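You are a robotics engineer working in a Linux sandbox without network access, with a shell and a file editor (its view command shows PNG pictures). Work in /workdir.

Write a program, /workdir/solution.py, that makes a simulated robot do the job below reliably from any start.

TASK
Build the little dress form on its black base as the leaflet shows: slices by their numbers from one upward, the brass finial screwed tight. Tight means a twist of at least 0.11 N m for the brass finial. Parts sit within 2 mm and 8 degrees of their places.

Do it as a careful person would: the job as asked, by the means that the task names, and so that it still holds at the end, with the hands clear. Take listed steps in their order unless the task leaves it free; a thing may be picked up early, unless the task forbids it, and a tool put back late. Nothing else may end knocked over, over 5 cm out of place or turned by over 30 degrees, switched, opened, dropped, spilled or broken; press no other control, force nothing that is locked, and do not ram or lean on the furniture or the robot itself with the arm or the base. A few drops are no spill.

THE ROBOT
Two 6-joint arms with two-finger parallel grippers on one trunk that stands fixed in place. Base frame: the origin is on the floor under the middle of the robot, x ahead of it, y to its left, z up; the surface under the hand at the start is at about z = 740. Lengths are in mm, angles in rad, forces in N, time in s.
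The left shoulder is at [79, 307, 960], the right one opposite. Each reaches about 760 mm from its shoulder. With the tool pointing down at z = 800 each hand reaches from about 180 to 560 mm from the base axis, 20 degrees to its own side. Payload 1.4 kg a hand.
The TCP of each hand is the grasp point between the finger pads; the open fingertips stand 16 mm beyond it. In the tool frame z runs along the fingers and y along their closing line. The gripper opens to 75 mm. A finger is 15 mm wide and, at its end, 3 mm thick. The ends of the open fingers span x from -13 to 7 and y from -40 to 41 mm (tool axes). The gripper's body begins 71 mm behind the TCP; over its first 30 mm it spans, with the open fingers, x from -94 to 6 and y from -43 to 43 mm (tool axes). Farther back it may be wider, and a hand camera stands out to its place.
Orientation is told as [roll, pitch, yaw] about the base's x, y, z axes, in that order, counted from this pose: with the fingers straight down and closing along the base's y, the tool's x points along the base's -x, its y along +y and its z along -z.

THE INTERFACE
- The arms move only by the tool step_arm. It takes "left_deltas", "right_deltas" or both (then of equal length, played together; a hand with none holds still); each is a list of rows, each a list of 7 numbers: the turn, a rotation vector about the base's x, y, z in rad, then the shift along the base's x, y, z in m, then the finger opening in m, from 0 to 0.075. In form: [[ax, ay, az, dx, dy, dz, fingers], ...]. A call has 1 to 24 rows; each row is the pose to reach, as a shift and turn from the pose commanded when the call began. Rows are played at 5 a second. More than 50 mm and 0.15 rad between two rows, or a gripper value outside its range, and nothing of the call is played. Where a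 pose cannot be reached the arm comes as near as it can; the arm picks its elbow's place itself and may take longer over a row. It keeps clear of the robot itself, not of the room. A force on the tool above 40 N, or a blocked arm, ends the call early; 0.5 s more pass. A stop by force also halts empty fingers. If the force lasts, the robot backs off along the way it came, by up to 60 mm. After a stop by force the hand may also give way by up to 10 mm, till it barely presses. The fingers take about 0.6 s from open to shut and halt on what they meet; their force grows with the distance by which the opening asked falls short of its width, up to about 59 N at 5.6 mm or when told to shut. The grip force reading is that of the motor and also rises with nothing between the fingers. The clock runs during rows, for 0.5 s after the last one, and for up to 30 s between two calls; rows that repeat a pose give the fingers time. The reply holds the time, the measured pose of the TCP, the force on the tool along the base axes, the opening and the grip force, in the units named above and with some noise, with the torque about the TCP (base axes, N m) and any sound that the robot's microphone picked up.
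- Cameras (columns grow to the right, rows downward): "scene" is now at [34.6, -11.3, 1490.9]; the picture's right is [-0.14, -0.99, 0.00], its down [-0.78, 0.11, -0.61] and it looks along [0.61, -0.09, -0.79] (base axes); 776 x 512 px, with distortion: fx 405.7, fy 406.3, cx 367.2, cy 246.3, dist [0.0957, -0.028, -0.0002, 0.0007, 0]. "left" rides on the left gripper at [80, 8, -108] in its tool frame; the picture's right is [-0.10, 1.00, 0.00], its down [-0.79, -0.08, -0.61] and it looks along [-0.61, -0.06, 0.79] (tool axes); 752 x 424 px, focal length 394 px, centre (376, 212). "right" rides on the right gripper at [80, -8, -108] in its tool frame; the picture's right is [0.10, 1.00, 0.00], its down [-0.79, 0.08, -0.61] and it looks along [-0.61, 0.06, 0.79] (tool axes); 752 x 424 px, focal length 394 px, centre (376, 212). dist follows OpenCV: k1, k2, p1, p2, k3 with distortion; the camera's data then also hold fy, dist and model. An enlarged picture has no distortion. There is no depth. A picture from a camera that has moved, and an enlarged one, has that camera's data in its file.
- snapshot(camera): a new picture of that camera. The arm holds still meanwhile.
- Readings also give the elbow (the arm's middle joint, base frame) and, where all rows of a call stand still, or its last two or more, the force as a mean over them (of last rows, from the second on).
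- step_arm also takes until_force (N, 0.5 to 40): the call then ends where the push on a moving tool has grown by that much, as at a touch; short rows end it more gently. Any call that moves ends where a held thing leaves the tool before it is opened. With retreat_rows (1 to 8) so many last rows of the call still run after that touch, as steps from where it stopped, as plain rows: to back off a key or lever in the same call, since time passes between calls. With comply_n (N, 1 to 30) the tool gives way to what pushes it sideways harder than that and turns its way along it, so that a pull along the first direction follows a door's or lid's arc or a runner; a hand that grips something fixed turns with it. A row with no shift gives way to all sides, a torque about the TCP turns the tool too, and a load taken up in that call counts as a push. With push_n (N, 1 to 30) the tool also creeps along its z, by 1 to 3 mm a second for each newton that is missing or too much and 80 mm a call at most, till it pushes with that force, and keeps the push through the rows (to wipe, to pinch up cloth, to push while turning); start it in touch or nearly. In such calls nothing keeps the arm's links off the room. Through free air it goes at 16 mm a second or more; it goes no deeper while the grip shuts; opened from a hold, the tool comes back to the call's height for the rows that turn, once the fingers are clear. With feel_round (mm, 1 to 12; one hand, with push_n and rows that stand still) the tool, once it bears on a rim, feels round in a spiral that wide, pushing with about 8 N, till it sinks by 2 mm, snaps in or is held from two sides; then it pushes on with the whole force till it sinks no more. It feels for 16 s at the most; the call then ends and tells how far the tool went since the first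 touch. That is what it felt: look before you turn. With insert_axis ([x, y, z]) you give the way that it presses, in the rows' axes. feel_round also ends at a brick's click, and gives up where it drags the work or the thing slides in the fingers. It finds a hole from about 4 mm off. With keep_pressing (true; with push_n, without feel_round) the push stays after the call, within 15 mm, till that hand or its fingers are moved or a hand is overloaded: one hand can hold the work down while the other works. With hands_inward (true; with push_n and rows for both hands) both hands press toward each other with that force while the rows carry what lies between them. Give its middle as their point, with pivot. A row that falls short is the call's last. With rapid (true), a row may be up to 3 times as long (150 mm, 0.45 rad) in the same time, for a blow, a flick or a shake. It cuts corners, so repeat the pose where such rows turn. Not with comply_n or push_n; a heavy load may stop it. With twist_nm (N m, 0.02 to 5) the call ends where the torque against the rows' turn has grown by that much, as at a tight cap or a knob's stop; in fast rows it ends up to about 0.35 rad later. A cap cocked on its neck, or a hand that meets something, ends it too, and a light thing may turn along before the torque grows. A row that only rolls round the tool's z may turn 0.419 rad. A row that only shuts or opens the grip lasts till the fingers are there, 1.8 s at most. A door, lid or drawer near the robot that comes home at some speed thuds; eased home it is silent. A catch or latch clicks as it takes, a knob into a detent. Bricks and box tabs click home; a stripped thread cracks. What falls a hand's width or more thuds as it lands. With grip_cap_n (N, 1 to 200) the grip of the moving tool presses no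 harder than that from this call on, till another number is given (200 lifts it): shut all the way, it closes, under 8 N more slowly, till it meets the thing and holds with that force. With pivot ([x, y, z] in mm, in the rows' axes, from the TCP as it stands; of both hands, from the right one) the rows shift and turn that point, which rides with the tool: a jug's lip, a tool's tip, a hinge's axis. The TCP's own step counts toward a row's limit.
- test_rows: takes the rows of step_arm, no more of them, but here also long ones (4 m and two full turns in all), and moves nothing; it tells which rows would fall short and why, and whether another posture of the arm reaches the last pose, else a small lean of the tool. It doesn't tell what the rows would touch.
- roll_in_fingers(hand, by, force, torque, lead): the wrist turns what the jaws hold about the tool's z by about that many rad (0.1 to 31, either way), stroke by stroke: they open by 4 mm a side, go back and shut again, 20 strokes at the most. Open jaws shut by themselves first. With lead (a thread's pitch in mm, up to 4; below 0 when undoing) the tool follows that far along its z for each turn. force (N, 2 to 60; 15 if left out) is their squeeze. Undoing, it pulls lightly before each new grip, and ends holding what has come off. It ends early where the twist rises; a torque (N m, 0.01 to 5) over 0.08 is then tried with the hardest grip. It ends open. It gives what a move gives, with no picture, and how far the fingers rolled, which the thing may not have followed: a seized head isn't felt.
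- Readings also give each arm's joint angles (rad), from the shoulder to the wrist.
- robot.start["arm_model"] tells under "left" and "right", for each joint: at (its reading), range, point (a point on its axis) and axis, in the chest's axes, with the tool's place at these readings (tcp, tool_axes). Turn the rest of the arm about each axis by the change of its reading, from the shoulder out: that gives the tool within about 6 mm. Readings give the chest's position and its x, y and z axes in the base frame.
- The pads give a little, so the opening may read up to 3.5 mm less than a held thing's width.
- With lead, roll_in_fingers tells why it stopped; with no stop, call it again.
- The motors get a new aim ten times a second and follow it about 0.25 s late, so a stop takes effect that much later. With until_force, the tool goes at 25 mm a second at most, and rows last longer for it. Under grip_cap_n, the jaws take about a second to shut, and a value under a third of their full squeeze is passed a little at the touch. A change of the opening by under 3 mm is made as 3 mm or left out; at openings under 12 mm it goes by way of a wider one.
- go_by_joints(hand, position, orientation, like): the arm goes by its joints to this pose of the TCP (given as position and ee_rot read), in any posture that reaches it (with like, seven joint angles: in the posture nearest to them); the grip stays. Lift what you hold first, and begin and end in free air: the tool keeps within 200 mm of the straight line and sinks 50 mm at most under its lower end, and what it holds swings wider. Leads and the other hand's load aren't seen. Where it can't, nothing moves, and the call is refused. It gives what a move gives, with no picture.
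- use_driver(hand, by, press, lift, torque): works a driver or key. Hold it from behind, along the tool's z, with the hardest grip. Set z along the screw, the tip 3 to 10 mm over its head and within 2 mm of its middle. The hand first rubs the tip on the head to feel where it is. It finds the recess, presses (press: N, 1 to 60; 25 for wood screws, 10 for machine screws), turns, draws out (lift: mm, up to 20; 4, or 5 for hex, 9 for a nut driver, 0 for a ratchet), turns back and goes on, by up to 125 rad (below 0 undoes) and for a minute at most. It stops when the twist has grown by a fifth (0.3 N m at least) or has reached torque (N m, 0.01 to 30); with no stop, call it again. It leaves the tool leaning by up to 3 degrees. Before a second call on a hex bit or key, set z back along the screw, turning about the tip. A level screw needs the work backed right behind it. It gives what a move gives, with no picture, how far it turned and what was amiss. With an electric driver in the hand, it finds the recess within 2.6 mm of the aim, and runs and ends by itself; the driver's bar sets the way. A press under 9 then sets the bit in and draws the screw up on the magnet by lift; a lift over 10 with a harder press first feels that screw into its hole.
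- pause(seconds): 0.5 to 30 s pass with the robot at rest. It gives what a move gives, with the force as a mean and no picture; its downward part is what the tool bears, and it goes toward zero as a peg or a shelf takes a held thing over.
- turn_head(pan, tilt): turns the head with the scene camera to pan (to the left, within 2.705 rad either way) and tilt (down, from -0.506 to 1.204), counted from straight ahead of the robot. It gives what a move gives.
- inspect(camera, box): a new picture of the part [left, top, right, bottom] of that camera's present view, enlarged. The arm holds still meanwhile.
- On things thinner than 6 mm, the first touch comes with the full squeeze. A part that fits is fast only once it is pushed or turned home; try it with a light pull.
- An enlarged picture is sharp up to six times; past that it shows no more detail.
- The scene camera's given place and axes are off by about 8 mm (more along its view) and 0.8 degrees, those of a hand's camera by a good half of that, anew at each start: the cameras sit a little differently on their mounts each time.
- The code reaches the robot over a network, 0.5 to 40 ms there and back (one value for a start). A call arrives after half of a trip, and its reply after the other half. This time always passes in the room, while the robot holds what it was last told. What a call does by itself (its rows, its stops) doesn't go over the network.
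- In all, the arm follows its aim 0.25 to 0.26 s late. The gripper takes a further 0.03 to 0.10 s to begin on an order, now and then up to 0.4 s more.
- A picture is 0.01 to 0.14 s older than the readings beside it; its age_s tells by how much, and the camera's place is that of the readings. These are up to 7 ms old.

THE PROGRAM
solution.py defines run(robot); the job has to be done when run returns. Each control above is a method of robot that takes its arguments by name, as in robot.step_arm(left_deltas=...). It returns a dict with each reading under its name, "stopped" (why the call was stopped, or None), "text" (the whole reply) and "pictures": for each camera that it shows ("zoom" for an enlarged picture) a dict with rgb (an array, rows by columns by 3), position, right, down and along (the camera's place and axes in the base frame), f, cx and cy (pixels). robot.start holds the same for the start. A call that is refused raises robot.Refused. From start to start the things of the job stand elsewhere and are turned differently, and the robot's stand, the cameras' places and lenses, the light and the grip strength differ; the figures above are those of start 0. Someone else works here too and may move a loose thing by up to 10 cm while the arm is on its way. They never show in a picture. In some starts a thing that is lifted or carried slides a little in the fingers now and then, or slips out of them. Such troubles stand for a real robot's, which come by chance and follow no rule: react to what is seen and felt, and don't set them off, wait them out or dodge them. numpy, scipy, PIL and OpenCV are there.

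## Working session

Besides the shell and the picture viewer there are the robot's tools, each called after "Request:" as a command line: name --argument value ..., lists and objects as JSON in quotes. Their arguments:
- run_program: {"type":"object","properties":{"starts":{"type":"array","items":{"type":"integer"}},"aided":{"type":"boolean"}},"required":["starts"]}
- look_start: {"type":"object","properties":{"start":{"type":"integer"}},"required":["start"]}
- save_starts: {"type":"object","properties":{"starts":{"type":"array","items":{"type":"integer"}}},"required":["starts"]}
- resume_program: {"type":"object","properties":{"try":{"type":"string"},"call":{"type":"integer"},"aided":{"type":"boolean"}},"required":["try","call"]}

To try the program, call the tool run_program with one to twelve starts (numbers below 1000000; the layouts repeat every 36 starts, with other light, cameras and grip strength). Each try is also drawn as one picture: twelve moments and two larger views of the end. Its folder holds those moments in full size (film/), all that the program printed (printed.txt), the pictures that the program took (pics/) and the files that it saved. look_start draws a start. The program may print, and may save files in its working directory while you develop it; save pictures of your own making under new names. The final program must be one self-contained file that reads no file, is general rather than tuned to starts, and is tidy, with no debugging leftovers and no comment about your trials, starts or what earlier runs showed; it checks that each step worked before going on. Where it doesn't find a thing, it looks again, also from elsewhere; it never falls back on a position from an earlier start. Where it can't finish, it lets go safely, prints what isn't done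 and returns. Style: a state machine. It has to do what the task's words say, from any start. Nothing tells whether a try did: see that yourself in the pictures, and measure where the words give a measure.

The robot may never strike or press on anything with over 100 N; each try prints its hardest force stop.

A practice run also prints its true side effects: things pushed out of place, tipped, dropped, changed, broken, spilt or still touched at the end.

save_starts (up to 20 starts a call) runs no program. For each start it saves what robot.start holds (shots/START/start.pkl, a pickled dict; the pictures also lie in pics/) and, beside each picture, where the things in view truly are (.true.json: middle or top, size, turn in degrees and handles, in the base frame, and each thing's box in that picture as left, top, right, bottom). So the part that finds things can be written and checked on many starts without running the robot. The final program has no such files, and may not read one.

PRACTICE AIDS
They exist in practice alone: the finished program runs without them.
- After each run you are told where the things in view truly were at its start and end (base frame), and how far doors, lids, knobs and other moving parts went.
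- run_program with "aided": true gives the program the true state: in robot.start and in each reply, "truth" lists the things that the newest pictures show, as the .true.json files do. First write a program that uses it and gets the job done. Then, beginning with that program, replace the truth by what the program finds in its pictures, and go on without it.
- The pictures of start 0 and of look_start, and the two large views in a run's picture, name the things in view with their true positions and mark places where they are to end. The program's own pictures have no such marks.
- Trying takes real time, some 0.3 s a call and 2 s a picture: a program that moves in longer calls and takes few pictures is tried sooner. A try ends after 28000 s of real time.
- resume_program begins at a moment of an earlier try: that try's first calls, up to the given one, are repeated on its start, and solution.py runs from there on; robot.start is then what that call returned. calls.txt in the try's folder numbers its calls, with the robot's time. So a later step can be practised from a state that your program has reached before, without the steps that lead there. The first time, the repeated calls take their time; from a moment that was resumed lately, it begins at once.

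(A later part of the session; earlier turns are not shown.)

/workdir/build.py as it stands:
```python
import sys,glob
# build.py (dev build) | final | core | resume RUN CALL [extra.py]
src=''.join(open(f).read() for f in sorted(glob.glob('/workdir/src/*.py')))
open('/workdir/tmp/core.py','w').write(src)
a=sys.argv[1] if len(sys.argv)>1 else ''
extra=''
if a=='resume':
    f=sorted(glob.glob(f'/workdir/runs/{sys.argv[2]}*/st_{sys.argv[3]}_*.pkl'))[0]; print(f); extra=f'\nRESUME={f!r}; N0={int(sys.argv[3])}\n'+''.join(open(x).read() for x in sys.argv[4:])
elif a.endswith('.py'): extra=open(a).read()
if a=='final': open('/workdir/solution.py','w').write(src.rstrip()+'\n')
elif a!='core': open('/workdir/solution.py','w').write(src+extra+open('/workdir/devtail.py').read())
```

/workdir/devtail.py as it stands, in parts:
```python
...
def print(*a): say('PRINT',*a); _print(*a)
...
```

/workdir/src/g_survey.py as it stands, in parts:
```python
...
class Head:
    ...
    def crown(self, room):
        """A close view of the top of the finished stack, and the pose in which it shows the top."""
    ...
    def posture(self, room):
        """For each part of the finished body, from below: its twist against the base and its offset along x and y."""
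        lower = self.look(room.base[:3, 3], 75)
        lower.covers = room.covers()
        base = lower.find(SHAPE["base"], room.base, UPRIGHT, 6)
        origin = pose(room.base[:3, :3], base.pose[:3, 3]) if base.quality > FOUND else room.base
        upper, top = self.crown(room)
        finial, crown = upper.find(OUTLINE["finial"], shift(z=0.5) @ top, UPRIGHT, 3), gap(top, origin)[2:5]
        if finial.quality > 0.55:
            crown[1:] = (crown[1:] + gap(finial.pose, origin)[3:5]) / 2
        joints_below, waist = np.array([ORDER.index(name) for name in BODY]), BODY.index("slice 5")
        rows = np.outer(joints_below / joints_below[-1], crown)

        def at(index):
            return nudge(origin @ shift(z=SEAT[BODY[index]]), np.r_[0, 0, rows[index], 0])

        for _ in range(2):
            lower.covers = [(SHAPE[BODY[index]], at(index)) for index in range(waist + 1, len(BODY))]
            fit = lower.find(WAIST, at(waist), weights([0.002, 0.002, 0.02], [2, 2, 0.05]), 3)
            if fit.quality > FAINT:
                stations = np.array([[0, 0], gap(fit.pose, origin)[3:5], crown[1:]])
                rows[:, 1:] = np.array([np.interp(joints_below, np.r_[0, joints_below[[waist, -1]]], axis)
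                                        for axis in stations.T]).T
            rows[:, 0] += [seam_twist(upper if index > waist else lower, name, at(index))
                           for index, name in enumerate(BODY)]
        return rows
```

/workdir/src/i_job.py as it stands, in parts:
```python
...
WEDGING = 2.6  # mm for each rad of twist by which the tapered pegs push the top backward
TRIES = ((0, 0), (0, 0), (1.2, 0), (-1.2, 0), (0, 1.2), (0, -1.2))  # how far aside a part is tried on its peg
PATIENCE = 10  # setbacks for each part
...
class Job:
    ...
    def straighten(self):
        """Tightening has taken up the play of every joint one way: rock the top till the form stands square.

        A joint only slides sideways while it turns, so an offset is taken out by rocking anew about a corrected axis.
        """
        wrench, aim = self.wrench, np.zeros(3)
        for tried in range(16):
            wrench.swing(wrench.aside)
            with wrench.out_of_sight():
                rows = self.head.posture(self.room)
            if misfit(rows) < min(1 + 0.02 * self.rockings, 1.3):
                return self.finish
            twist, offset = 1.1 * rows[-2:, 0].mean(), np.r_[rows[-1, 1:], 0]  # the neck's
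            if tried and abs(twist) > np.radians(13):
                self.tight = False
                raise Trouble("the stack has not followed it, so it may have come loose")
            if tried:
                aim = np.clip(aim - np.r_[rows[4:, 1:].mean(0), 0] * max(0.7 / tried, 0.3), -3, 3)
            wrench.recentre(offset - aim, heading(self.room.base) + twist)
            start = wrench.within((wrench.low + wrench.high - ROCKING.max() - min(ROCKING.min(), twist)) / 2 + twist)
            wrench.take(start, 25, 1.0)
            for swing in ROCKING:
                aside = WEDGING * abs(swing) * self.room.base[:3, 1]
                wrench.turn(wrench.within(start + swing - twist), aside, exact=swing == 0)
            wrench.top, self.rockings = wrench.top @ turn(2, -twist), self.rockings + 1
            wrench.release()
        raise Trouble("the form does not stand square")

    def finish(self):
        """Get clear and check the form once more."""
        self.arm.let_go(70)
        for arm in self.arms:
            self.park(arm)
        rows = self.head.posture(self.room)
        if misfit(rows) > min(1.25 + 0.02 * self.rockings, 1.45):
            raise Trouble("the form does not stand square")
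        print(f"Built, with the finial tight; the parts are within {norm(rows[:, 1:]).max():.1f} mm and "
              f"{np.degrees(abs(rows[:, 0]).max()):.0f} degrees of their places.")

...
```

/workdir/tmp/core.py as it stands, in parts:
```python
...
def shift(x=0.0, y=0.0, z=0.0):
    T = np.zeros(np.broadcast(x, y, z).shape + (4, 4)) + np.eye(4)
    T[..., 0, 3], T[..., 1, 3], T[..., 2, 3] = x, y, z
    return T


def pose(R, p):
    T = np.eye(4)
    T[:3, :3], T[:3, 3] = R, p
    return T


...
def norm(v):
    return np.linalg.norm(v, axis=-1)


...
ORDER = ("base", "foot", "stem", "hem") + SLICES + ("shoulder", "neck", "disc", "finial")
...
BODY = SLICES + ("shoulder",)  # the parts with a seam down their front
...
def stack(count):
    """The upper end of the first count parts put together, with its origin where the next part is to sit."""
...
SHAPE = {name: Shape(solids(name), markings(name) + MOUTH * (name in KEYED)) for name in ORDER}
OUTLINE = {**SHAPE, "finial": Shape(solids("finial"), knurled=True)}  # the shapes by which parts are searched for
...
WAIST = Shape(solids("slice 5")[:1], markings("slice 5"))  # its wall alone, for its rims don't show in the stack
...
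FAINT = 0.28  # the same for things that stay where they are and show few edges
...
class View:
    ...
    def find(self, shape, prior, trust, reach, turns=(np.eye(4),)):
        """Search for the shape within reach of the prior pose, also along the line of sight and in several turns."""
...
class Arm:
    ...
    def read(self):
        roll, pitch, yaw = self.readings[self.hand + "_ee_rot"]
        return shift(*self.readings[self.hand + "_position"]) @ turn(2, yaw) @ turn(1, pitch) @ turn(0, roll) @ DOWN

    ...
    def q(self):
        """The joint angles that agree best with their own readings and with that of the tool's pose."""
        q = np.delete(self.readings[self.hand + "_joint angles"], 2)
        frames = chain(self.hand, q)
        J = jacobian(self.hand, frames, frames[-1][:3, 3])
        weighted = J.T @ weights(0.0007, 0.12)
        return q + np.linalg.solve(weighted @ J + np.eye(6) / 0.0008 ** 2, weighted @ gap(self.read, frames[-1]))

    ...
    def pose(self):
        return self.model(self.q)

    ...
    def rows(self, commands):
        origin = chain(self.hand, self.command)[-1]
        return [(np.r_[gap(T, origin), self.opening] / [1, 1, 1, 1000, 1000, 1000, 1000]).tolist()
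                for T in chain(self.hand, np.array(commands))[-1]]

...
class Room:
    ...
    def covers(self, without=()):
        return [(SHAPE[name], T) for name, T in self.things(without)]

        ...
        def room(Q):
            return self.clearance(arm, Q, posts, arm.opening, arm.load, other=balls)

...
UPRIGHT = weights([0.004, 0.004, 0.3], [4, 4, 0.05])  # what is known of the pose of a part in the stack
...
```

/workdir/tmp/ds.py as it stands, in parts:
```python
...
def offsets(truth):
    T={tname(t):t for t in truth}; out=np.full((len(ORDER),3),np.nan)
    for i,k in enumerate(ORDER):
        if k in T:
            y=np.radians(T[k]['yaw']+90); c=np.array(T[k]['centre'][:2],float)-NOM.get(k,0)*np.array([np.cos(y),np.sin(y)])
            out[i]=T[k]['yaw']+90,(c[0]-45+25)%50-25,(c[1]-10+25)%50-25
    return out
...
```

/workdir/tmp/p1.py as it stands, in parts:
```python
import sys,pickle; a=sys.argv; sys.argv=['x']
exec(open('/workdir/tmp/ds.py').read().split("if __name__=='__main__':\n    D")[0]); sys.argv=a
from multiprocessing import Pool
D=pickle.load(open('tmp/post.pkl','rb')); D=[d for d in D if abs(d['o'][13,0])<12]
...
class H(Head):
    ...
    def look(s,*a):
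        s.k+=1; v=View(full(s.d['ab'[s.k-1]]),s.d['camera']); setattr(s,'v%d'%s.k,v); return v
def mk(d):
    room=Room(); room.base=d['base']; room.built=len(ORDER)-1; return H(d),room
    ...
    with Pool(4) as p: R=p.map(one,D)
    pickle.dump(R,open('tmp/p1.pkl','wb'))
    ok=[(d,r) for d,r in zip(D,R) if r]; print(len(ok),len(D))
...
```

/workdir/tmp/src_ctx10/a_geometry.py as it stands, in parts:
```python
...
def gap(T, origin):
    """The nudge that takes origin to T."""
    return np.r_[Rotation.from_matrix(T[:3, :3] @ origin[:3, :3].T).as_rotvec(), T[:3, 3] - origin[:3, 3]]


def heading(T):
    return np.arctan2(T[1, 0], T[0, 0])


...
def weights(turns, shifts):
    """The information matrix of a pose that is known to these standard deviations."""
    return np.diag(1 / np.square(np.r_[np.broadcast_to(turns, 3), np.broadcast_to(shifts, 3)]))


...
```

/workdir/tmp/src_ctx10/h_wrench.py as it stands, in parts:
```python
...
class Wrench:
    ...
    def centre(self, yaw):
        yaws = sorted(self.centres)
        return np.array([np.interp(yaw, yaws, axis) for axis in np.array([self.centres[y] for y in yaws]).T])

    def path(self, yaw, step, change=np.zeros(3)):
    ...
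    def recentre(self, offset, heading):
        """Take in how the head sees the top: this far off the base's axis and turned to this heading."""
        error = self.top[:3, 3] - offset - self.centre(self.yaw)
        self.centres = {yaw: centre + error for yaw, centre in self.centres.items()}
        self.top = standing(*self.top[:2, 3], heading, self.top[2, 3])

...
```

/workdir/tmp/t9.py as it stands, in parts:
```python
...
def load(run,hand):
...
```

View /workdir/tmp/m1.png

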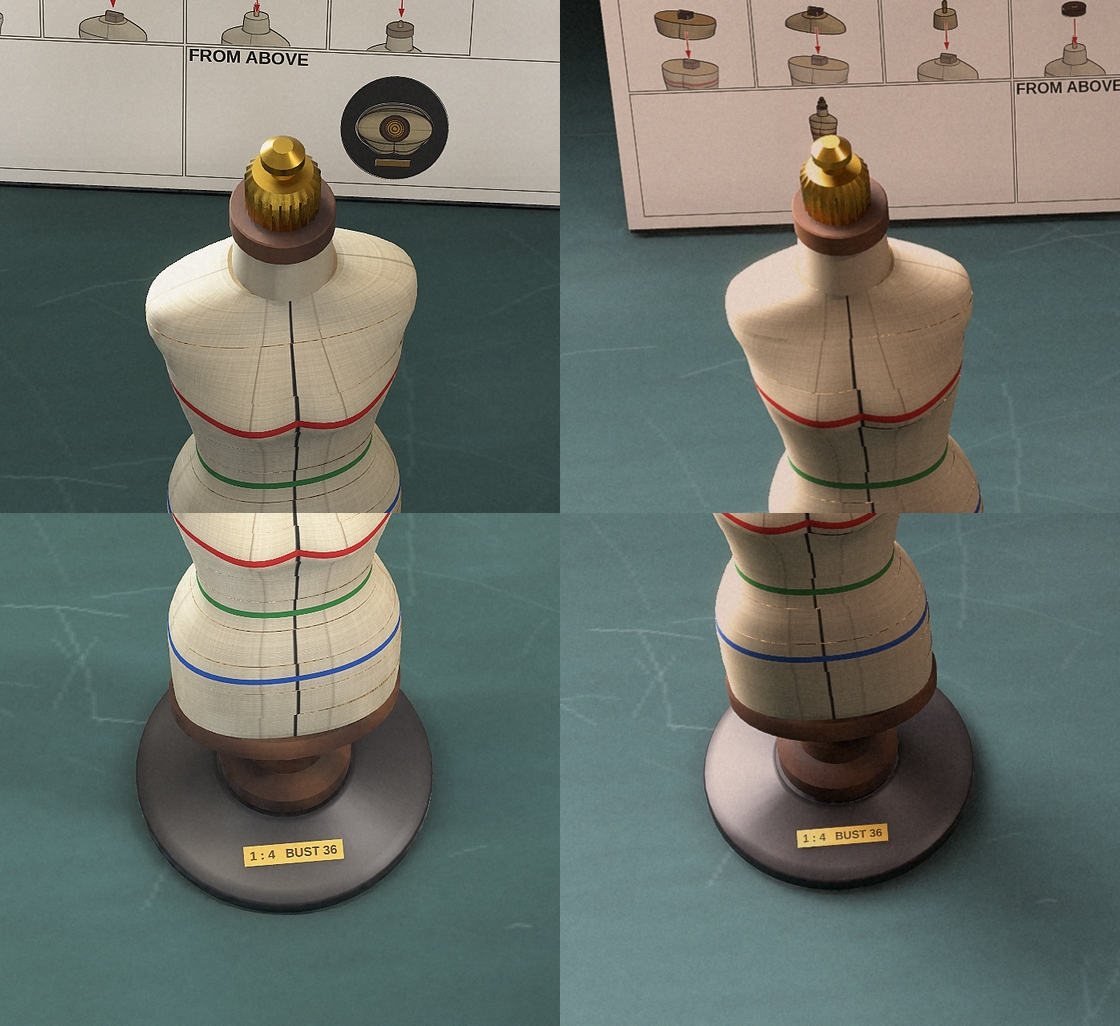

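```bash
cd /workdir && cat > tmp/p2.py <<'EOF'
import sys,pickle; a=sys.argv; sys.argv=['x']
exec(open('/workdir/tmp/p1.py').read().split("if __name__=='__main__':\n    with")[0]); sys.argv=a
R=pickle.load(open('tmp/p1.pkl','rb')); np.set_printoptions(precision=2)
sm=lambda o:(o[:-2]+2*o[1:-1]+o[2:])/4
for d in D: d['o'][0]=0; d['s']=np.r_[d['o'][:1],sm(d['o']),d['o'][-1:]]
keys=[('foot','full'),('hem','full'),('slice 1','full'),('slice 2','wall'),('slice 3','wall'),('slice 4','wall'),('slice 5','wall'),('slice 6','wall'),('slice 7','wall'),('slice 8','wall'),('slice 9','full'),('neck','full')]
for ax in (2,1):
  for run in sorted({d['run'] for d in D}):
    S=[(d,r) for d,r in zip(D,R) if d['run']==run]
    E=np.array([[r[1][k][0][ax]-d['s'][ORDER.index(k[0]),ax] for k in keys]+[r[0][-1,ax]-d['s'][14,ax]] for d,r in S])
    print('xy'[ax-1],run[1:].ljust(11),len(S),'true foot %.1f'%np.mean([d['o'][1,ax] for d,r in S]),'seen %.1f'%np.mean([r[1]['foot','full'][0][ax] for d,r in S]),' '.join('%4.1f'%v for v in E.mean(0)),'| sd %.2f'%E.std(0).mean())
EOF
python3 tmp/p2.py; ls shots | head -20
```

```text
y 40_start1   14 true foot -0.1 seen -0.4 -0.2 -0.4 -0.3 -0.1 -0.6 -0.3 -0.2 -0.1 -0.2 -0.4 -0.1 -0.2 -0.4 | sd 0.27
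y 40_start11  10 true foot -0.9 seen 0.1  0.8  0.5  0.8  0.8  0.8  0.8  0.5  0.9  0.7  0.9  0.4  0.5  0.4 | sd 0.21
y 40_start2   7 true foot 0.0 seen -0.3 -0.1 -0.4 -0.3 -0.2 -0.8 -0.3 -0.3 -0.4 -0.5 -0.6 -0.2 -0.6 -1.0 | sd 0.19
y 40_start5   3 true foot 0.0 seen -0.2 -0.2 -0.5 -0.4 -0.0 -0.5  0.1 -0.5 -0.1  0.2  0.2  0.3  0.4 -0.1 | sd 0.06
y 40_start6   6 true foot -0.3 seen -0.4 -0.1 -0.3  0.0  0.1  0.1  0.2 -0.3  0.7  0.2  0.5 -0.0  0.1 -0.2 | sd 0.23
y 40_start7   6 true foot 0.0 seen -0.2 -0.2 -0.3 -0.2 -0.2  0.5  0.1 -0.0 -0.0  0.2  0.4  0.1 -0.1 -0.5 | sd 0.22
y 40_start8   6 true foot -0.2 seen 0.1  0.4  0.4  0.7  0.5  0.9  0.4  0.6  0.6  0.8  0.7  0.6  0.3  0.6 | sd 0.58
y 40_start9   5 true foot 0.0 seen -0.4 -0.4 -0.3 -0.6  0.3  0.7 -0.0  0.1  0.5 -0.1 -0.1  0.1  0.2 -0.2 | sd 0.19
y 42_start11  24 true foot -0.3 seen 0.3  0.6  0.3  0.5  0.8  0.9  0.6  0.8  0.8  0.7  0.7  0.6  0.3  0.2 | sd 0.33
y 44_start1   3 true foot 0.0 seen -0.3 -0.2 -0.5 -0.5 -0.3 -0.7  0.0 -0.7  0.2 -0.5 -0.1 -0.0  0.0  0.0 | sd 0.11
y 44_start2   7 true foot 0.0 seen -0.1 -0.0 -0.2 -0.3 -0.2 -0.6 -0.4 -0.7 -0.5 -0.6 -0.6 -0.5 -1.1 -1.0 | sd 0.23
y 44_start3   5 true foot 0.0 seen 0.1  0.1 -0.3 -0.2 -0.2 -0.3  0.0 -0.1 -0.0  0.0 -0.0 -0.0 -0.5 -0.4 | sd 0.20
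y 44_start7   6 true foot 0.0 seen 0.0  0.0 -0.4 -0.1 -0.2  0.3 -0.1  0.3  0.1  0.2  0.2  0.1  0.1 -0.2 | sd 0.15
x 40_start1   14 true foot 0.0 seen 0.0  0.1  0.2 -0.2 -0.3  0.1 -0.1 -0.2  0.0 -0.6 -1.6 -0.3 -0.3  0.1 | sd 0.19
x 40_start11  10 true foot 0.0 seen -0.1  0.1  0.3 -0.1  0.4  0.4  0.3  0.0 -0.7  0.3 -1.5  0.4 -0.2  0.2 | sd 0.21
x 40_start2   7 true foot 0.0 seen -0.1  0.1  0.4 -0.4 -0.4  0.1 -0.3 -0.3 -0.9 -0.8 -1.7 -0.1 -0.4 -0.2 | sd 0.17
x 40_start5   3 true foot 0.0 seen 0.2  0.3  0.3 -0.2 -0.4 -0.1 -0.1 -0.5 -1.3 -0.9 -2.1 -0.3 -0.5 -0.3 | sd 0.17
x 40_start6   6 true foot 0.0 seen -0.0  0.2  0.6  0.0  0.5  0.5  0.3 -0.1  0.4  1.4 -1.2  0.7  0.1  0.4 | sd 0.21
x 40_start7   6 true foot 0.0 seen 0.4  0.5  0.5 -0.1 -0.0  0.2  0.0  0.1 -0.4 -0.2 -1.6 -0.4 -0.2  0.2 | sd 0.18
x 40_start8   6 true foot 0.0 seen -0.2 -0.0  0.2 -0.2 -0.2  0.2  0.1 -0.1 -0.8  0.2 -1.6  0.7 -0.1 -0.0 | sd 0.24
x 40_start9   5 true foot 0.0 seen -0.2  0.0 -0.0 -0.5 -0.2  0.0  0.4 -0.4 -0.2 -0.4 -2.0 -0.7 -0.7 -0.6 | sd 0.16
x 42_start11  24 true foot 0.0 seen -0.1  0.1  0.4 -0.1  0.3  0.3  0.2  0.0 -0.5  0.7 -1.3  0.6 -0.1  0.4 | sd 0.26
x 44_start1   3 true foot 0.0 seen 0.1  0.2  0.2 -0.4 -0.1  0.2 -0.2  0.0 -0.0 -0.7 -1.9 -0.1 -0.1 -0.0 | sd 0.15
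x 44_start2   7 true foot 0.0 seen 0.2  0.2  0.2 -0.4 -0.6  0.0 -0.3 -0.3 -0.8 -0.8 -1.7  0.2 -0.6 -0.1 | sd 0.22
x 44_start3   5 true foot 0.0 seen 0.3  0.5  0.4 -0.2 -1.0  0.1 -0.3 -0.3 -0.8 -0.9 -1.8 -0.3 -1.2 -0.2 | sd 0.23
x 44_start7   6 true foot 0.0 seen 0.4  0.4  0.3  0.2 -0.6  0.0  0.0  0.1 -0.4  0.1 -1.9 -0.5 -0.2 -0.0 | sd 0.19
0
1
10
11
2
3
4
5
6
7
8
9
```

```bash
cd /workdir && cat > tmp/p3.py <<'EOF'
import sys,pickle; a=sys.argv; sys.argv=['x']
exec(open('/workdir/tmp/p1.py').read().split("if __name__=='__main__':\n    with")[0]); sys.argv=a
R=pickle.load(open('tmp/p1.pkl','rb')); np.set_printoptions(precision=2)
sm=lambda o:(o[:-2]+2*o[1:-1]+o[2:])/4
start=lambda d:d['run'].split('_')[1]
frac={}
for s in {start(d) for d in D}:
    S=[(d,r) for d,r in zip(D,R) if start(d)==s]
    frac[s]=np.clip(np.mean([[d['o'][ORDER.index(k),1:]-r[1][k,'full'][0][1:] for k in ('foot','stem','hem','slice 1')] for d,r in S],(0,1)),-.5,.5)
print(frac)
T=[]
for d,r in zip(D,R):
    o=d['o'][:,1:]-frac[start(d)]; o[0]=0; s=np.r_[o[:1],sm(o),o[-2:].mean(0)[None]]
    dev=norm(s); T.append((norm(r[0][:,1:]).max(),norm(r[1]['hem','full'][0][1:]),norm(r[1]['slice 1','full'][0][1:]),dev.max(),dev.argmax(),dev[:7].max(),d['run']))
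for t in sorted(T):
    if t[0]<1.7: print('seen %.2f hem %.2f s1 %.2f | true max %.2f at %d, low %.2f %s'%t)
EOF
python3 tmp/p3.py
```

```text
{'start1': array([0.11, 0.33]), 'start6': array([-0.11,  0.09]), 'start9': array([0.25, 0.31]), 'start8': array([ 0.15, -0.44]), 'start2': array([0.13, 0.22]), 'start3': array([-0.15,  0.11]), 'start11': array([-0. , -0.5]), 'start5': array([0.02, 0.34]), 'start7': array([-0.19,  0.2 ])}
seen 0.41 hem 0.58 s1 0.62 | true max 0.69 at 3, low 0.69 044_start7
seen 0.55 hem 0.78 s1 0.73 | true max 1.08 at 3, low 1.08 040_start1
seen 0.81 hem 0.77 s1 1.19 | true max 1.45 at 12, low 0.92 044_start1
seen 0.82 hem 0.76 s1 1.19 | true max 1.45 at 12, low 0.92 044_start1
seen 0.96 hem 0.70 s1 0.78 | true max 1.38 at 15, low 1.01 044_start7
seen 0.96 hem 0.64 s1 1.19 | true max 1.95 at 5, low 1.95 040_start6
seen 1.01 hem 0.74 s1 1.28 | true max 1.95 at 5, low 1.95 040_start6
seen 1.01 hem 0.75 s1 0.73 | true max 1.38 at 15, low 1.01 044_start7
seen 1.06 hem 0.53 s1 0.57 | true max 1.38 at 15, low 0.78 044_start7
seen 1.07 hem 0.31 s1 0.08 | true max 1.63 at 8, low 1.03 044_start2
seen 1.09 hem 1.01 s1 1.11 | true max 1.50 at 3, low 1.50 040_start1
seen 1.11 hem 0.42 s1 0.61 | true max 1.12 at 15, low 0.70 044_start3
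seen 1.11 hem 0.95 s1 1.18 | true max 1.50 at 3, low 1.50 040_start1
seen 1.13 hem 0.71 s1 1.24 | true max 1.44 at 8, low 1.31 042_start11
seen 1.15 hem 1.53 s1 1.54 | true max 1.62 at 3, low 1.62 040_start1
seen 1.16 hem 1.40 s1 1.68 | true max 1.57 at 3, low 1.57 040_start2
seen 1.16 hem 0.71 s1 0.54 | true max 1.73 at 13, low 0.70 040_start7
seen 1.17 hem 1.44 s1 2.00 | true max 1.83 at 7, low 1.79 040_start9
seen 1.17 hem 1.44 s1 1.99 | true max 1.83 at 7, low 1.79 040_start9
seen 1.18 hem 0.23 s1 0.09 | true max 1.63 at 8, low 1.03 044_start2
seen 1.22 hem 0.89 s1 0.88 | true max 1.38 at 16, low 0.98 044_start7
seen 1.22 hem 0.87 s1 0.53 | true max 1.34 at 13, low 0.70 040_start7
seen 1.29 hem 0.80 s1 1.10 | true max 1.15 at 7, low 1.11 042_start11
seen 1.29 hem 1.35 s1 1.84 | true max 1.78 at 6, low 1.78 040_start9
seen 1.32 hem 0.74 s1 1.32 | true max 1.20 at 4, low 1.20 042_start11
seen 1.33 hem 0.81 s1 1.12 | true max 1.55 at 11, low 1.11 040_start1
seen 1.33 hem 0.91 s1 1.31 | true max 1.58 at 11, low 1.27 042_start11
seen 1.36 hem 0.57 s1 1.16 | true max 1.78 at 13, low 1.02 040_start2
seen 1.36 hem 0.75 s1 1.36 | true max 1.51 at 8, low 1.29 042_start11
seen 1.39 hem 0.78 s1 1.36 | true max 1.51 at 8, low 1.29 042_start11
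seen 1.40 hem 0.48 s1 1.14 | true max 1.74 at 11, low 1.11 042_start11
seen 1.42 hem 0.72 s1 1.35 | true max 1.67 at 6, low 1.67 040_start8
seen 1.42 hem 0.72 s1 1.29 | true max 1.73 at 11, low 1.24 040_start11
seen 1.46 hem 1.29 s1 1.82 | true max 1.79 at 6, low 1.79 040_start9
seen 1.48 hem 0.38 s1 0.56 | true max 1.00 at 13, low 0.71 044_start3
seen 1.49 hem 0.37 s1 0.54 | true max 1.00 at 13, low 0.71 044_start3
seen 1.50 hem 0.80 s1 1.28 | true max 2.16 at 10, low 1.84 042_start11
seen 1.53 hem 0.96 s1 1.66 | true max 2.74 at 11, low 1.84 042_start11
seen 1.53 hem 1.37 s1 1.63 | true max 1.58 at 3, low 1.58 040_start2
seen 1.57 hem 0.42 s1 0.97 | true max 1.12 at 15, low 0.70 042_start11
seen 1.63 hem 1.47 s1 1.97 | true max 1.96 at 15, low 1.79 040_start9
seen 1.63 hem 1.40 s1 1.83 | true max 1.80 at 5, low 1.80 042_start11
seen 1.63 hem 1.32 s1 1.83 | true max 2.49 at 7, low 2.45 040_start11
seen 1.64 hem 0.66 s1 1.12 | true max 1.57 at 6, low 1.57 042_start11
seen 1.64 hem 0.86 s1 0.96 | true max 2.16 at 11, low 1.66 040_start8
seen 1.64 hem 0.35 s1 1.03 | true max 1.67 at 11, low 0.81 044_start2
seen 1.65 hem 0.46 s1 1.12 | true max 1.78 at 13, low 1.02 040_start2
seen 1.65 hem 0.45 s1 0.85 | true max 1.13 at 6, low 1.13 042_start11
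seen 1.66 hem 0.60 s1 1.00 | true max 1.59 at 7, low 1.44 040_start7
seen 1.68 hem 1.43 s1 1.74 | true max 2.60 at 11, low 1.62 040_start1
```

```bash
cd /workdir && cp -r src tmp/src_v4 && grep -n "^def \|^[A-Z_]* = " src/a_geometry.py | head -40 && python3 - <<'EOF'
def sub(p,a,b):
    s=open(p).read(); assert s.count(a)==1,(p,a,s.count(a)); open(p,'w').write(s.replace(a,b))
sub('src/g_survey.py','''            lower.covers = [(SHAPE[BODY[index]], at(index)) for index in range(waist + 1, len(BODY))]
            fit = lower.find(WAIST, at(waist), weights([0.002, 0.002, 0.02], [2, 2, 0.05]), 3)
            if fit.quality > FAINT:
                stations = np.array([[0, 0], gap(fit.pose, origin)[3:5], crown[1:]])
                rows[:, 1:] = np.array([np.interp(joints_below, np.r_[0, joints_below[[waist, -1]]], axis)
                                        for axis in stations.T]).T
''','''            offsets = {0: (0, 0), joints_below[-1]: crown[1:]}
            for station, shape in ((0, SHAPE["slice 1"]), (waist, WAIST)):
                lower.covers = [(SHAPE[BODY[index]], at(index)) for index in range(station + 1, len(BODY))]
                fit = lower.find(shape, at(station), weights([0.002, 0.002, 0.02], [2, 2, 0.05]), 3)
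                if fit.quality > FAINT:
                    offsets[joints_below[station]] = gap(fit.pose, origin)[3:5]
            rows[:, 1:] = interpolate(offsets, joints_below)
''')
sub('src/h_wrench.py','''        yaws = sorted(self.centres)
        return np.array([np.interp(yaw, yaws, axis) for axis in np.array([self.centres[y] for y in yaws]).T])
''','''        return interpolate(self.centres, yaw)
''')
sub('src/i_job.py','''        wrench, aim = self.wrench, np.zeros(3)
        for tried in range(16):''','''        wrench, aim = self.wrench, np.zeros(3)  # what makes up for the arm's steady errors: a twist and an offset
        for tried in range(20):''')
sub('src/i_job.py','min(1 + 0.02 * self.rockings, 1.3)','min(1 + 0.01 * self.rockings, 1.3)')
sub('src/i_job.py','min(1.25 + 0.02 * self.rockings, 1.45)','min(1.2 + 0.01 * self.rockings, 1.45)')
sub('src/i_job.py','''            twist, offset = 1.1 * rows[-2:, 0].mean(), np.r_[rows[-1, 1:], 0]  # the neck's
''','''            twist = 1.1 * rows[-2:, 0].mean()  # the neck's
''')
sub('src/i_job.py','''                aim = np.clip(aim - np.r_[rows[4:, 1:].mean(0), 0] * max(0.7 / tried, 0.3), -3, 3)
            wrench.recentre(offset - aim, heading(self.room.base) + twist)
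''','''                gains = np.maximum(np.array([0, 0.7, 0.7]) / tried, 0.3)
                aim = np.clip(aim - gains * rows[4:].mean(0), -AIM_LIMIT, AIM_LIMIT)
            wrench.recentre(np.r_[rows[-1, 1:] - aim[1:], 0], heading(self.room.base) + twist)
            twist -= aim[0]
''')
sub('src/i_job.py','''TRIES = (''','''AIM_LIMIT = np.array([0.08, 3.0, 3.0])  # how far off square and off the axis the rocking may be aimed
TRIES = (''')
EOF
sed -n '/^def unit/,/^def pose/p' src/a_geometry.py
```

```text
16:TABLE = 740.0
17:UP = np.array([0.0, 0.0, 1.0])
26:def turn(axis, angle):
38:def shift(x=0.0, y=0.0, z=0.0):
44:def pose(R, p):
50:def inv(T):
54:def apply(T, points):
58:def norm(v):
62:def unit(v):
66:def wrap(angle):
70:def nudge(T, x):
75:def gap(T, origin):
80:def heading(T):
84:def lean(T):
88:def standing(x, y, yaw, z=TABLE):
92:def weights(turns, shifts):
99:SIDE = {"right": 1, "left": -1}
100:LOW = np.array([-2.583, -1.535, 0.035, -1.535, 0.035, -2.059])
101:HIGH = np.array([3.019, 2.059, 3.054, 1.535, 3.106, 2.059])
102:DOWN = np.diag([-1.0, 1.0, -1.0, 1.0])
103:WRIST_TO_TCP = np.array([-44.0, 0.0, -166.34])
104:JOINT_AXES = (2, 1, 1, 1, 0, 2)
107:def shoulder(hand):
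111:def tool(yaw, pitch):
116:def chain(hand, q):
129:def jacobian(hand, frames, point):
137:def joints(hand, T):
156:def slack(q):
def unit(v):
    return v / (norm(v)[..., None] + 1e-12)


def wrap(angle):
    return (angle + np.pi) % (2 * np.pi) - np.pi


def nudge(T, x):
    """T turned about its own origin by x[:3] and shifted by x[3:], both in the outer axes."""
    return pose(Rotation.from_rotvec(x[:3]).as_matrix() @ T[:3, :3], T[:3, 3] + x[3:])


def gap(T, origin):
    """The nudge that takes origin to T."""
    return np.r_[Rotation.from_matrix(T[:3, :3] @ origin[:3, :3].T).as_rotvec(), T[:3, 3] - origin[:3, 3]]


def heading(T):
    return np.arctan2(T[1, 0], T[0, 0])


def lean(T):
    return np.arccos(np.clip(T[2, 2], -1, 1))


def standing(x, y, yaw, z=TABLE):
    return shift(x, y, z) @ turn(2, yaw)


def weights(turns, shifts):
    """The information matrix of a pose that is known to these standard deviations."""
    return np.diag(1 / np.square(np.r_[np.broadcast_to(turns, 3), np.broadcast_to(shifts, 3)]))


# ---------------------------------------------------------------- kinematics

SIDE = {"right": 1, "left": -1}
LOW = np.array([-2.583, -1.535, 0.035, -1.535, 0.035, -2.059])
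HIGH = np.array([3.019, 2.059, 3.054, 1.535, 3.106, 2.059])
DOWN = np.diag([-1.0, 1.0, -1.0, 1.0])
WRIST_TO_TCP = np.array([-44.0, 0.0, -166.34])
JOINT_AXES = (2, 1, 1, 1, 0, 2)


def shoulder(hand):
    return np.array([60.0, -300.0 * SIDE[hand], 960.0])


def tool(yaw, pitch):
    """A tool orientation with level jaws; with pitch the fingers point ahead and the camera sinks."""
    return turn(2, yaw) @ turn(1, -np.asarray(pitch)) @ DOWN


def chain(hand, q):
    """The frames of the six joints and of the TCP."""
    s, half = SIDE[hand], np.pi / 2
    angles = (s * q[..., 0], q[..., 1], q[..., 2] - half, q[..., 3] - half, s * (half - q[..., 4]), -s * q[..., 5])
    links = (shoulder(hand), (20, 0, 0), (0, 0, 264), (245, 0, 60), (0, 0, -74), (0, 0, 0))
    frames = []
    for axis, angle, link in zip(JOINT_AXES, angles, links):
        step = turn(axis, angle)
        step[..., :3, 3] = link
        frames.append(frames[-1] @ step if frames else step)
    return frames + [frames[-1] @ shift(*WRIST_TO_TCP) @ DOWN]


def jacobian(hand, frames, point):
    """Turn and shift of a point that rides with the tool, for each joint."""
    s = SIDE[hand]
    axes = np.stack([f[..., :3, a] * sign for f, a, sign in zip(frames, JOINT_AXES, (s, 1, 1, 1, -s, -s))], -2)
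    origins = np.stack([f[..., :3, 3] for f in frames[:6]], -2)
    return np.concatenate([axes, np.cross(axes, point[..., None, :] - origins)], -1).swapaxes(-1, -2)


def joints(hand, T):
    """Joint angles for TCP poses, elbow up; NaN where a pose is out of reach."""
    s, upper, fore = SIDE[hand], 264.0, np.hypot(245, 60)
    W = (T @ DOWN)[..., :3, :3]
    wrist = T[..., :3, 3] - W @ WRIST_TO_TCP - shoulder(hand)
    azimuth = np.arctan2(wrist[..., 1], wrist[..., 0])
    M = turn(2, -azimuth)[..., :3, :3] @ W
    pitch = np.arctan2(M[..., 0, 2], M[..., 2, 2])
    r = norm(wrist[..., :2]) - 20 + 74 * np.sin(pitch)
    z = wrist[..., 2] + 74 * np.cos(pitch)
    d = np.hypot(r, z)
    cosine = np.where(d < upper + fore - 1, (upper ** 2 + d ** 2 - fore ** 2) / (2 * upper * d), np.nan)
    lift = np.arctan2(r, z) - np.arccos(np.clip(cosine, -1, 1))
    slope = np.arctan2(60, 245) - np.arctan2(z - upper * np.cos(lift), r - upper * np.sin(lift))
    return np.stack([s * azimuth, lift, slope - lift + np.pi / 2, pitch - slope + np.pi / 2,
                     np.pi / 2 + s * np.arcsin(np.clip(M[..., 1, 2], -1, 1)),
                     -s * np.arctan2(M[..., 1, 0], M[..., 1, 1])], -1)


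def slack(q):
    """How far joint angles are from the ends of their ranges and from a stretched elbow."""
    low = np.maximum(LOW, [-9, -9, 0.42, -9, 0.2, -9])
    high = np.minimum(HIGH, [9, 9, 9, 9, 2.94, 9])
    return np.nan_to_num(np.minimum(q - low, high - q).min(-1), nan=-9.0)
```

```bash
cd /workdir && python3 - <<'EOF'
def sub(p,a,b):
    s=open(p).read(); assert s.count(a)==1,(p,a,s.count(a)); open(p,'w').write(s.replace(a,b))
sub('src/a_geometry.py','''def nudge(T, x):''','''def interpolate(table, x):
    """The vectors at x, from a table that holds vectors under numbers."""
    keys = sorted(table)
    return np.stack([np.interp(x, keys, axis) for axis in np.array([table[key] for key in keys]).T], -1)


def nudge(T, x):''')
EOF
python3 build.py core && time python3 tmp/p1.py | head -6 && python3 tmp/p3.py | head -24; for r in 050_start23 050_start24 050_start25 050_start26; do python3 tmp/replay.py $r | tail -3 > tmp/rp_$r.txt 2>&1 & done; wait; cat tmp/rp_050*.txt; ls runs/044_start2/*straighten* runs/044_start7/*straighten*
```

```text
102 102
now mean [[-0.18 -0.15 -0.08 -0.04 -0.05  0.08  0.31  0.5   0.43  0.28]
 [ 0.16  0.3   0.3   0.29  0.4   0.36  0.33  0.19 -0.06 -0.28]] 
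sd [[0.2  0.29 0.31 0.28 0.24 0.31 0.41 0.46 0.46 0.44]
 [0.48 0.51 0.58 0.65 0.68 0.65 0.67 0.69 0.68 0.63]]
('foot', 'full') q 0.61 len 171 mean [0.17 0.16] sd [0.17 0.46]
{'start2': array([0.13, 0.18]), 'start9': array([0.21, 0.14]), 'start7': array([-0.18,  0.14]), 'start1': array([0.13, 0.27]), 'start8': array([ 0.16, -0.45]), 'start3': array([-0.15,  0.09]), 'start11': array([-0. , -0.5]), 'start6': array([-0.11,  0.05]), 'start5': array([0.02, 0.28])}
seen 0.62 hem 0.58 s1 0.61 | true max 0.69 at 3, low 0.69 044_start7
seen 0.68 hem 0.72 s1 0.68 | true max 1.09 at 13, low 1.03 040_start1
seen 0.96 hem 0.59 s1 0.74 | true max 1.34 at 15, low 0.96 044_start7
seen 1.01 hem 0.53 s1 0.69 | true max 1.34 at 15, low 0.96 044_start7
seen 1.06 hem 0.41 s1 0.54 | true max 1.34 at 15, low 0.73 044_start7
seen 1.07 hem 0.27 s1 0.05 | true max 1.66 at 8, low 1.07 044_start2
seen 1.11 hem 0.98 s1 1.09 | true max 1.46 at 3, low 1.46 040_start1
seen 1.11 hem 0.41 s1 0.60 | true max 1.10 at 15, low 0.70 044_start3
seen 1.12 hem 0.89 s1 1.12 | true max 1.46 at 3, low 1.46 040_start1
seen 1.16 hem 0.63 s1 0.51 | true max 1.77 at 13, low 0.65 040_start7
seen 1.18 hem 0.74 s1 1.18 | true max 1.40 at 12, low 0.92 044_start1
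seen 1.18 hem 0.74 s1 1.18 | true max 1.40 at 12, low 0.92 044_start1
seen 1.18 hem 0.22 s1 0.13 | true max 1.66 at 8, low 1.07 044_start2
seen 1.20 hem 0.53 s1 1.21 | true max 1.92 at 5, low 1.92 040_start6
seen 1.22 hem 0.74 s1 0.82 | true max 1.33 at 15, low 0.93 044_start7
seen 1.22 hem 0.70 s1 0.43 | true max 1.39 at 13, low 0.65 040_start7
seen 1.23 hem 0.68 s1 1.22 | true max 1.44 at 8, low 1.31 042_start11
seen 1.29 hem 0.81 s1 1.11 | true max 1.15 at 7, low 1.11 042_start11
seen 1.29 hem 0.60 s1 1.29 | true max 1.92 at 5, low 1.92 040_start6
seen 1.31 hem 1.26 s1 1.31 | true max 1.68 at 7, low 1.64 040_start9
seen 1.32 hem 0.74 s1 1.30 | true max 1.20 at 4, low 1.20 042_start11
seen 1.33 hem 0.79 s1 1.11 | true max 1.57 at 11, low 1.13 040_start1
seen 1.33 hem 0.89 s1 1.31 | true max 1.58 at 11, low 1.27 042_start11
1042 mis 10.60 tw [-11 -14 -17 -20 -21 -25 -27 -32 -33 -35] w [0.9 0.9] t [0.8 1.4]
1063 mis 0.82 tw [ 1  2  1  0 -1 -2  1  1 -1  0] w [-0.5 -0.5] t [-0.7 -0.6]
1070 mis 0.76 tw [ 1  1  1 -1 -1 -2  1  1 -1  0] w [-0.5 -0.5] t [-0.5 -0.6]
1127 mis 1.40 tw [2 5 4 5 2 3 2 4 4 5] w [ 0.2 -0.3] t [-0.  -0.4]
1148 mis 1.11 tw [3 5 4 3 3 5 5 4 3 4] w [ 1.  -0.6] t [1.  0.1]
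1155 mis 1.03 tw [3 5 4 3 3 5 4 4 3 4] w [ 1.  -0.6] t [0.9 0. ]
1273 mis 1.60 tw [2 3 2 0 3 4 2 4 1 1] w [-0.3  0.3] t [1.8 0.2]
1293 mis 1.40 tw [ 1  1  0  0 -3  0 -2  1 -1 -1] w [-0.7 -1. ] t [-0.2 -0.7]
1299 mis 1.26 tw [ 1  1  0  0 -3 -1 -2  1 -2 -1] w [-0.7 -0.9] t [-0.2 -0.6]
1445 mis 1.09 tw [ 0  0 -1 -1 -2  2  1 -1 -1  0] w [-0.9  0.9] t [0.2 0.3]
1465 mis 0.91 tw [-1 -2 -2 -1 -2  1  0  2 -2  0] w [-0.7  0.7] t [ 0.4 -0.2]
1472 mis 0.88 tw [-1 -2 -2 -1 -2  1  0  2 -2 -1] w [-0.7  0.7] t [ 0.4 -0.3]
runs/044_start2/st_1024_finial_straighten.pkl
runs/044_start7/st_913_finial_straighten.pkl
real	1m17.324s
user	2m30.098s
sys	0m0.643s
```

```bash
cd /workdir && cat > exp/strict.py <<'EOF'
def patch(job): job.rockings=-35
EOF
python3 build.py resume 044_start2 1024 exp/strict.py
```

```text
/workdir/runs/044_start2/st_1024_finial_straighten.pkl
```

Request:
resume_program --try "044_start2" --call 1024 --aided true

```text
start 2: the program ran to its end; ended at 1886 s after 225 calls; force stops 0; side effects: none; picture: runs/051_start2/film.png
truly, at the start (base frame, mm): bun foot middle [361.0, 236.0, 754.0], turned -44.0 degrees; turned stem middle [592.0, -92.0, 762.0], turned 20.0 degrees; hem plate middle [648.0, 212.0, 751.0], turned -69.0 degrees; form slice middle [428.0, -241.0, 753.0], turned 75.0 degrees; form slice middle [375.0, 126.0, 753.0], turned -74.0 degrees; form slice middle [307.0, -256.0, 753.0], turned -84.0 degrees; form slice middle [567.0, 330.0, 753.0], turned -109.0 degrees; form slice middle [513.0, -118.0, 753.0], turned 8.0 degrees; form slice middle [505.0, 169.0, 753.0], turned -112.0 degrees; form slice middle [629.0, -274.0, 753.0], turned -118.0 degrees; form slice middle [637.0, 90.0, 753.0], turned 55.0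 degrees; form slice middle [383.0, -121.0, 753.0], turned 61.0 degrees; shoulder piece middle [453.0, 490.0, 753.0], turned -90.0 degrees; form neck middle [576.0, -186.0, 757.0], turned -143.0 degrees; neck disc middle [393.0, 425.0, 744.0], turned -148.0 degrees; brass finial middle [562.0, -408.0, 750.0], turned 151.0 degrees
truly, at the end (base frame, mm): bun foot middle [495.0, 10.0, 773.0], turned -91.0 degrees; turned stem middle [495.0, 10.0, 799.0], turned -90.0 degrees; hem plate middle [495.0, 10.0, 822.0], turned -89.0 degrees; form slice middle [497.0, 10.0, 838.0], turned -89.0 degrees; form slice middle [497.0, 10.0, 856.0], turned -89.0 degrees; form slice middle [497.0, 11.0, 874.0], turned -90.0 degrees; form slice middle [496.0, 11.0, 892.0], turned -89.0 degrees; form slice middle [494.0, 11.0, 910.0], turned -90.0 degrees; form slice middle [494.0, 10.0, 928.0], turned -90.0 degrees; form slice middle [490.0, 10.0, 946.0], turned -90.0 degrees; form slice middle [490.0, 10.0, 964.0], turned -90.0 degrees; form slice middle [492.0, 10.0, 982.0], turned -92.0 degrees; shoulder piece middle [496.0, 10.0, 1000.0], turned -90.0 degrees; form neck middle [495.0, 10.0, 1021.0], turned -91.0 degrees; neck disc middle [495.0, 10.0, 1027.0], turned -143.0 degrees; brass finial middle [495.0, 10.0, 1045.0], turned 78.0 degrees
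Built, with the finial tight; the parts are within 0.9 mm and 2 degrees of their places.
```

```bash
cd /workdir && grep -h " posture\|PRINT\|real" runs/051_start2/dev.txt | cut -c1-175
```

```text
1029|3|1502  posture 50 52 60 63 83 63 87 mis 11.52 tw [-17 -22 -28 -35 -38] w [1.2 0.7] t [1.8 0.8] s5:96,11,-23 s7:96,11,-29 s9:98,12,-34 nk:97,12,-36 fl:97,12,133
1049|7|1540  posture 47 50 76 53 89 54 85 mis 3.89 tw [-3 -4 -3 -6 -6] w [-1.2 -3.1] t [-1.2 -4.3] s5:94,8,-3 s7:94,7,-3 s9:94,7,-5 nk:94,7,-4 fl:94,7,165
1068|11|1574  posture 47 51 62 53 87 53 87 mis 1.10 tw [-3  0  2  1  2] w [-0.5  0.2] t [-0.1  1.3] s5:94,11,1 s7:95,11,2 s9:95,12,2 nk:95,13,2 fl:95,13,171
1092|15|1614  posture 50 51 57 45 85 53 88 mis 1.53 tw [-4  0  3 -2  0] w [-1.1  1.3] t [-0.5 -0.1] s5:94,11,-1 s7:94,11,2 s9:95,11,-2 nk:94,11,0 fl:94,11,168
1114|19|1651  posture 49 49 62 54 87 54 89 mis 1.77 tw [-1  0  3 -1 -1] w [-1.   1.8] t [0.2 0.5] s5:94,12,-1 s7:95,11,1 s9:95,12,-1 nk:95,12,0 fl:95,12,169
1135|23|1688  posture 50 50 66 49 88 48 89 mis 1.14 tw [-2  0 -1 -1 -2] w [-0.8  1.1] t [-0.2  0.4] s5:94,11,-1 s7:95,11,-1 s9:95,12,1 nk:95,12,0 fl:95,12,169
1156|27|1724  posture 51 47 70 49 85 49 89 mis 1.45 tw [-1  1  2 -1 -2] w [-0.3  1.3] t [ 1.3 -1.1] s5:94,11,0 s7:95,11,2 s9:96,10,0 nk:96,10,0 fl:96,10,169
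1176|31|1759  posture 48 45 78 53 87 52 87 mis 1.29 tw [-2  0  1 -2 -2] w [-0.6  0.6] t [-0.3 -1.5] s5:94,11,-1 s7:95,10,1 s9:95,10,-1 nk:95,10,0 fl:95,10,169
1201|35|1800  posture 51 47 56 47 84 47 90 mis 1.43 tw [-3 -1  2 -1 -2] w [-0.2  1.6] t [0.4 0.4] s5:95,12,-2 s7:95,11,2 s9:95,12,-1 nk:95,12,-1 fl:95,12,168
1220|39|1834  posture 49 45 78 55 88 55 87 mis 1.14 tw [-2 -1  3  0  0] w [-0.6 -1.2] t [ 0.4 -1.2] s5:94,10,0 s7:95,9,2 s9:95,9,-1 nk:95,10,0 fl:95,10,169
1242|43|1872  posture 51 48 68 52 90 52 89 mis 0.70 tw [ 0  1  1 -2 -2] w [-0.6  0.5] t [-0.4 -0.7] s5:94,11,0 s7:94,10,0 s9:94,10,-2 nk:95,10,-1 fl:95,10,168
1249|45|1886  posture 53 46 69 53 87 52 89 mis 0.80 tw [ 0  1  1 -2 -2] w [-0.6  0.7] t [-0.3 -0.6] s5:94,11,0 s7:94,10,0 s9:94,10,-2 nk:95,10,-1 fl:95,10,168
1249|45|1886 PRINT Built, with the finial tight; the parts are within 0.9 mm and 2 degrees of their places.
1249|45|1886 real 994 cpu 12
```

```bash
cd /workdir && cat > tmp/p4.py <<'EOF'
import sys,pickle; a=sys.argv; sys.argv=['x']
exec(open('/workdir/tmp/p1.py').read().split("if __name__=='__main__':\n    with")[0]); sys.argv=a
R=pickle.load(open('tmp/p1.pkl','rb')); np.set_printoptions(precision=2)
def two(d):
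    h,room=mk(d); lower=h.look(); lower.covers=room.covers()
    origin=pose(room.base[:3,:3],lower.find(SHAPE['base'],room.base,UPRIGHT,6).pose[:3,3])
    upper,top=h.crown(room); fin=upper.find(OUTLINE['finial'],shift(z=.5)@top,UPRIGHT,3)
    return gap(top,origin)[3:5],gap(fin.pose,origin)[3:5],fin.quality
if __name__=='__main__':
    with Pool(4) as p: Q=p.map(two,D)
    start=lambda d:d['run']
    rows=[]
    for s in sorted({start(d) for d in D}):
        S=[(d,r,q) for d,r,q in zip(D,R,Q) if start(d)==s]
        frac=np.clip(np.mean([[d['o'][ORDER.index(k),1:]-r[1][k,'full'][0][1:] for k in ('foot','stem','hem','slice 1')] for d,r,q in S],(0,1)),-.5,.5)
        E=np.array([np.array([q[0],q[1],r[1]['neck','full'][0][1:],r[1]['shoulder','full'][0][1:],r[1]['slice 9','full'][0][1:],r[1]['slice 9','wall'][0][1:],r[0][-1,1:]])-(d['o'][[12,13,14,14,15,16],1:].mean(0)-frac) for d,r,q in S]).mean(0)
        rows.append(E); print(s[1:].ljust(11),'x',E[:,0],'y',E[:,1])
    rows=np.array(rows); print('top fin neck sh s9f s9w now'); print('mean',rows.mean(0).T,'\nsd',rows.std(0).T)
    for idx in ([0,1],[0,1,4],[0,1,3],[0,4],[1,4],[0,1,3,4]):
        e=rows[:,idx].mean(1); print(idx,'mean',e.mean(0),'sd',e.std(0),'max',abs(e).max(0))
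EOF
time python3 tmp/p4.py
```

```text
40_start1   x [ 0.75 -0.16 -0.11 -0.59 -0.49 -0.1   0.33] y [-0.44  0.01 -0.07 -0.06  0.13 -0.14 -0.22]
40_start11  x [ 0.62 -0.07 -0.07 -0.26 -0.04 -0.41  0.28] y [-0.22 -0.    0.    0.01 -0.25  0.16 -0.11]
40_start2   x [ 0.04 -0.18 -0.33 -0.5  -0.04 -0.14 -0.04] y [-1.12 -0.48 -0.41 -0.4   0.05 -0.3  -0.83]
40_start5   x [-0.13 -0.29 -0.43 -0.98 -0.67 -0.72 -0.21] y [-0.22  0.42  0.6   0.7   0.73  0.68  0.1 ]
40_start6   x [ 0.41  0.46  0.08 -0.46  0.08 -0.37  0.43] y [-0.23 -0.07  0.12  0.2  -0.25 -0.02 -0.15]
40_start7   x [ 0.15 -0.29 -0.4  -0.72 -0.64 -0.14 -0.03] y [-0.52 -0.16  0.08  0.3   0.62  0.53 -0.39]
40_start8   x [-0.04  0.38  0.13 -0.47  0.3  -0.45  0.17] y [ 0.27  0.17 -0.08  0.46  0.03  0.21  0.22]
40_start9   x [-0.23 -0.36 -0.34 -1.03 -1.07 -0.53 -0.29] y [-0.36  0.07  0.27  0.37  0.36  0.19 -0.15]
42_start11  x [ 0.92  0.06  0.07 -0.42 -0.04 -0.48  0.49] y [-0.4  -0.14 -0.17  0.15  0.04  0.15 -0.27]
44_start1   x [ 0.3  -0.06  0.04 -0.18  0.03  0.06  0.12] y [0.24 0.67 0.45 0.44 0.24 0.18 0.45]
44_start2   x [ 0.33 -0.14 -0.39 -0.35 -0.05 -0.58  0.1 ] y [-1.24 -0.64 -0.99 -0.63 -0.08 -0.1  -0.94]
44_start3   x [-0.08 -0.57 -1.29 -1.12 -0.55 -0.44 -0.33] y [-0.65 -0.14 -0.46  0.08  0.32  0.39 -0.4 ]
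44_start7   x [-0.02 -0.28 -0.33 -0.98 -0.96 -0.77 -0.15] y [-0.38  0.    0.17  0.27  0.49  0.69 -0.19]
top fin neck sh s9f s9w now
mean [[ 0.23 -0.12 -0.26 -0.62 -0.32 -0.39  0.07]
 [-0.41 -0.02 -0.04  0.14  0.19  0.2  -0.22]] 
sd [[0.35 0.27 0.36 0.3  0.41 0.24 0.26]
 [0.42 0.32 0.4  0.34 0.3  0.29 0.36]]
[0, 1] mean [ 0.06 -0.21] sd [0.26 0.36] max [0.49 0.94]
[0, 1, 4] mean [-0.07 -0.08] sd [0.29 0.28] max [0.55 0.66]
[0, 1, 3] mean [-0.17 -0.09] sd [0.26 0.34] max [0.59 0.84]
[0, 4] mean [-0.04 -0.11] sd [0.33 0.27] max [0.65 0.66]
[1, 4] mean [-0.22  0.08] sd [0.32 0.26] max [0.71 0.57]
[0, 1, 3, 4] mean [-0.21 -0.02] sd [0.28 0.29] max [0.67 0.65]
real	0m19.723s
user	0m38.263s
sys	0m0.432s
```

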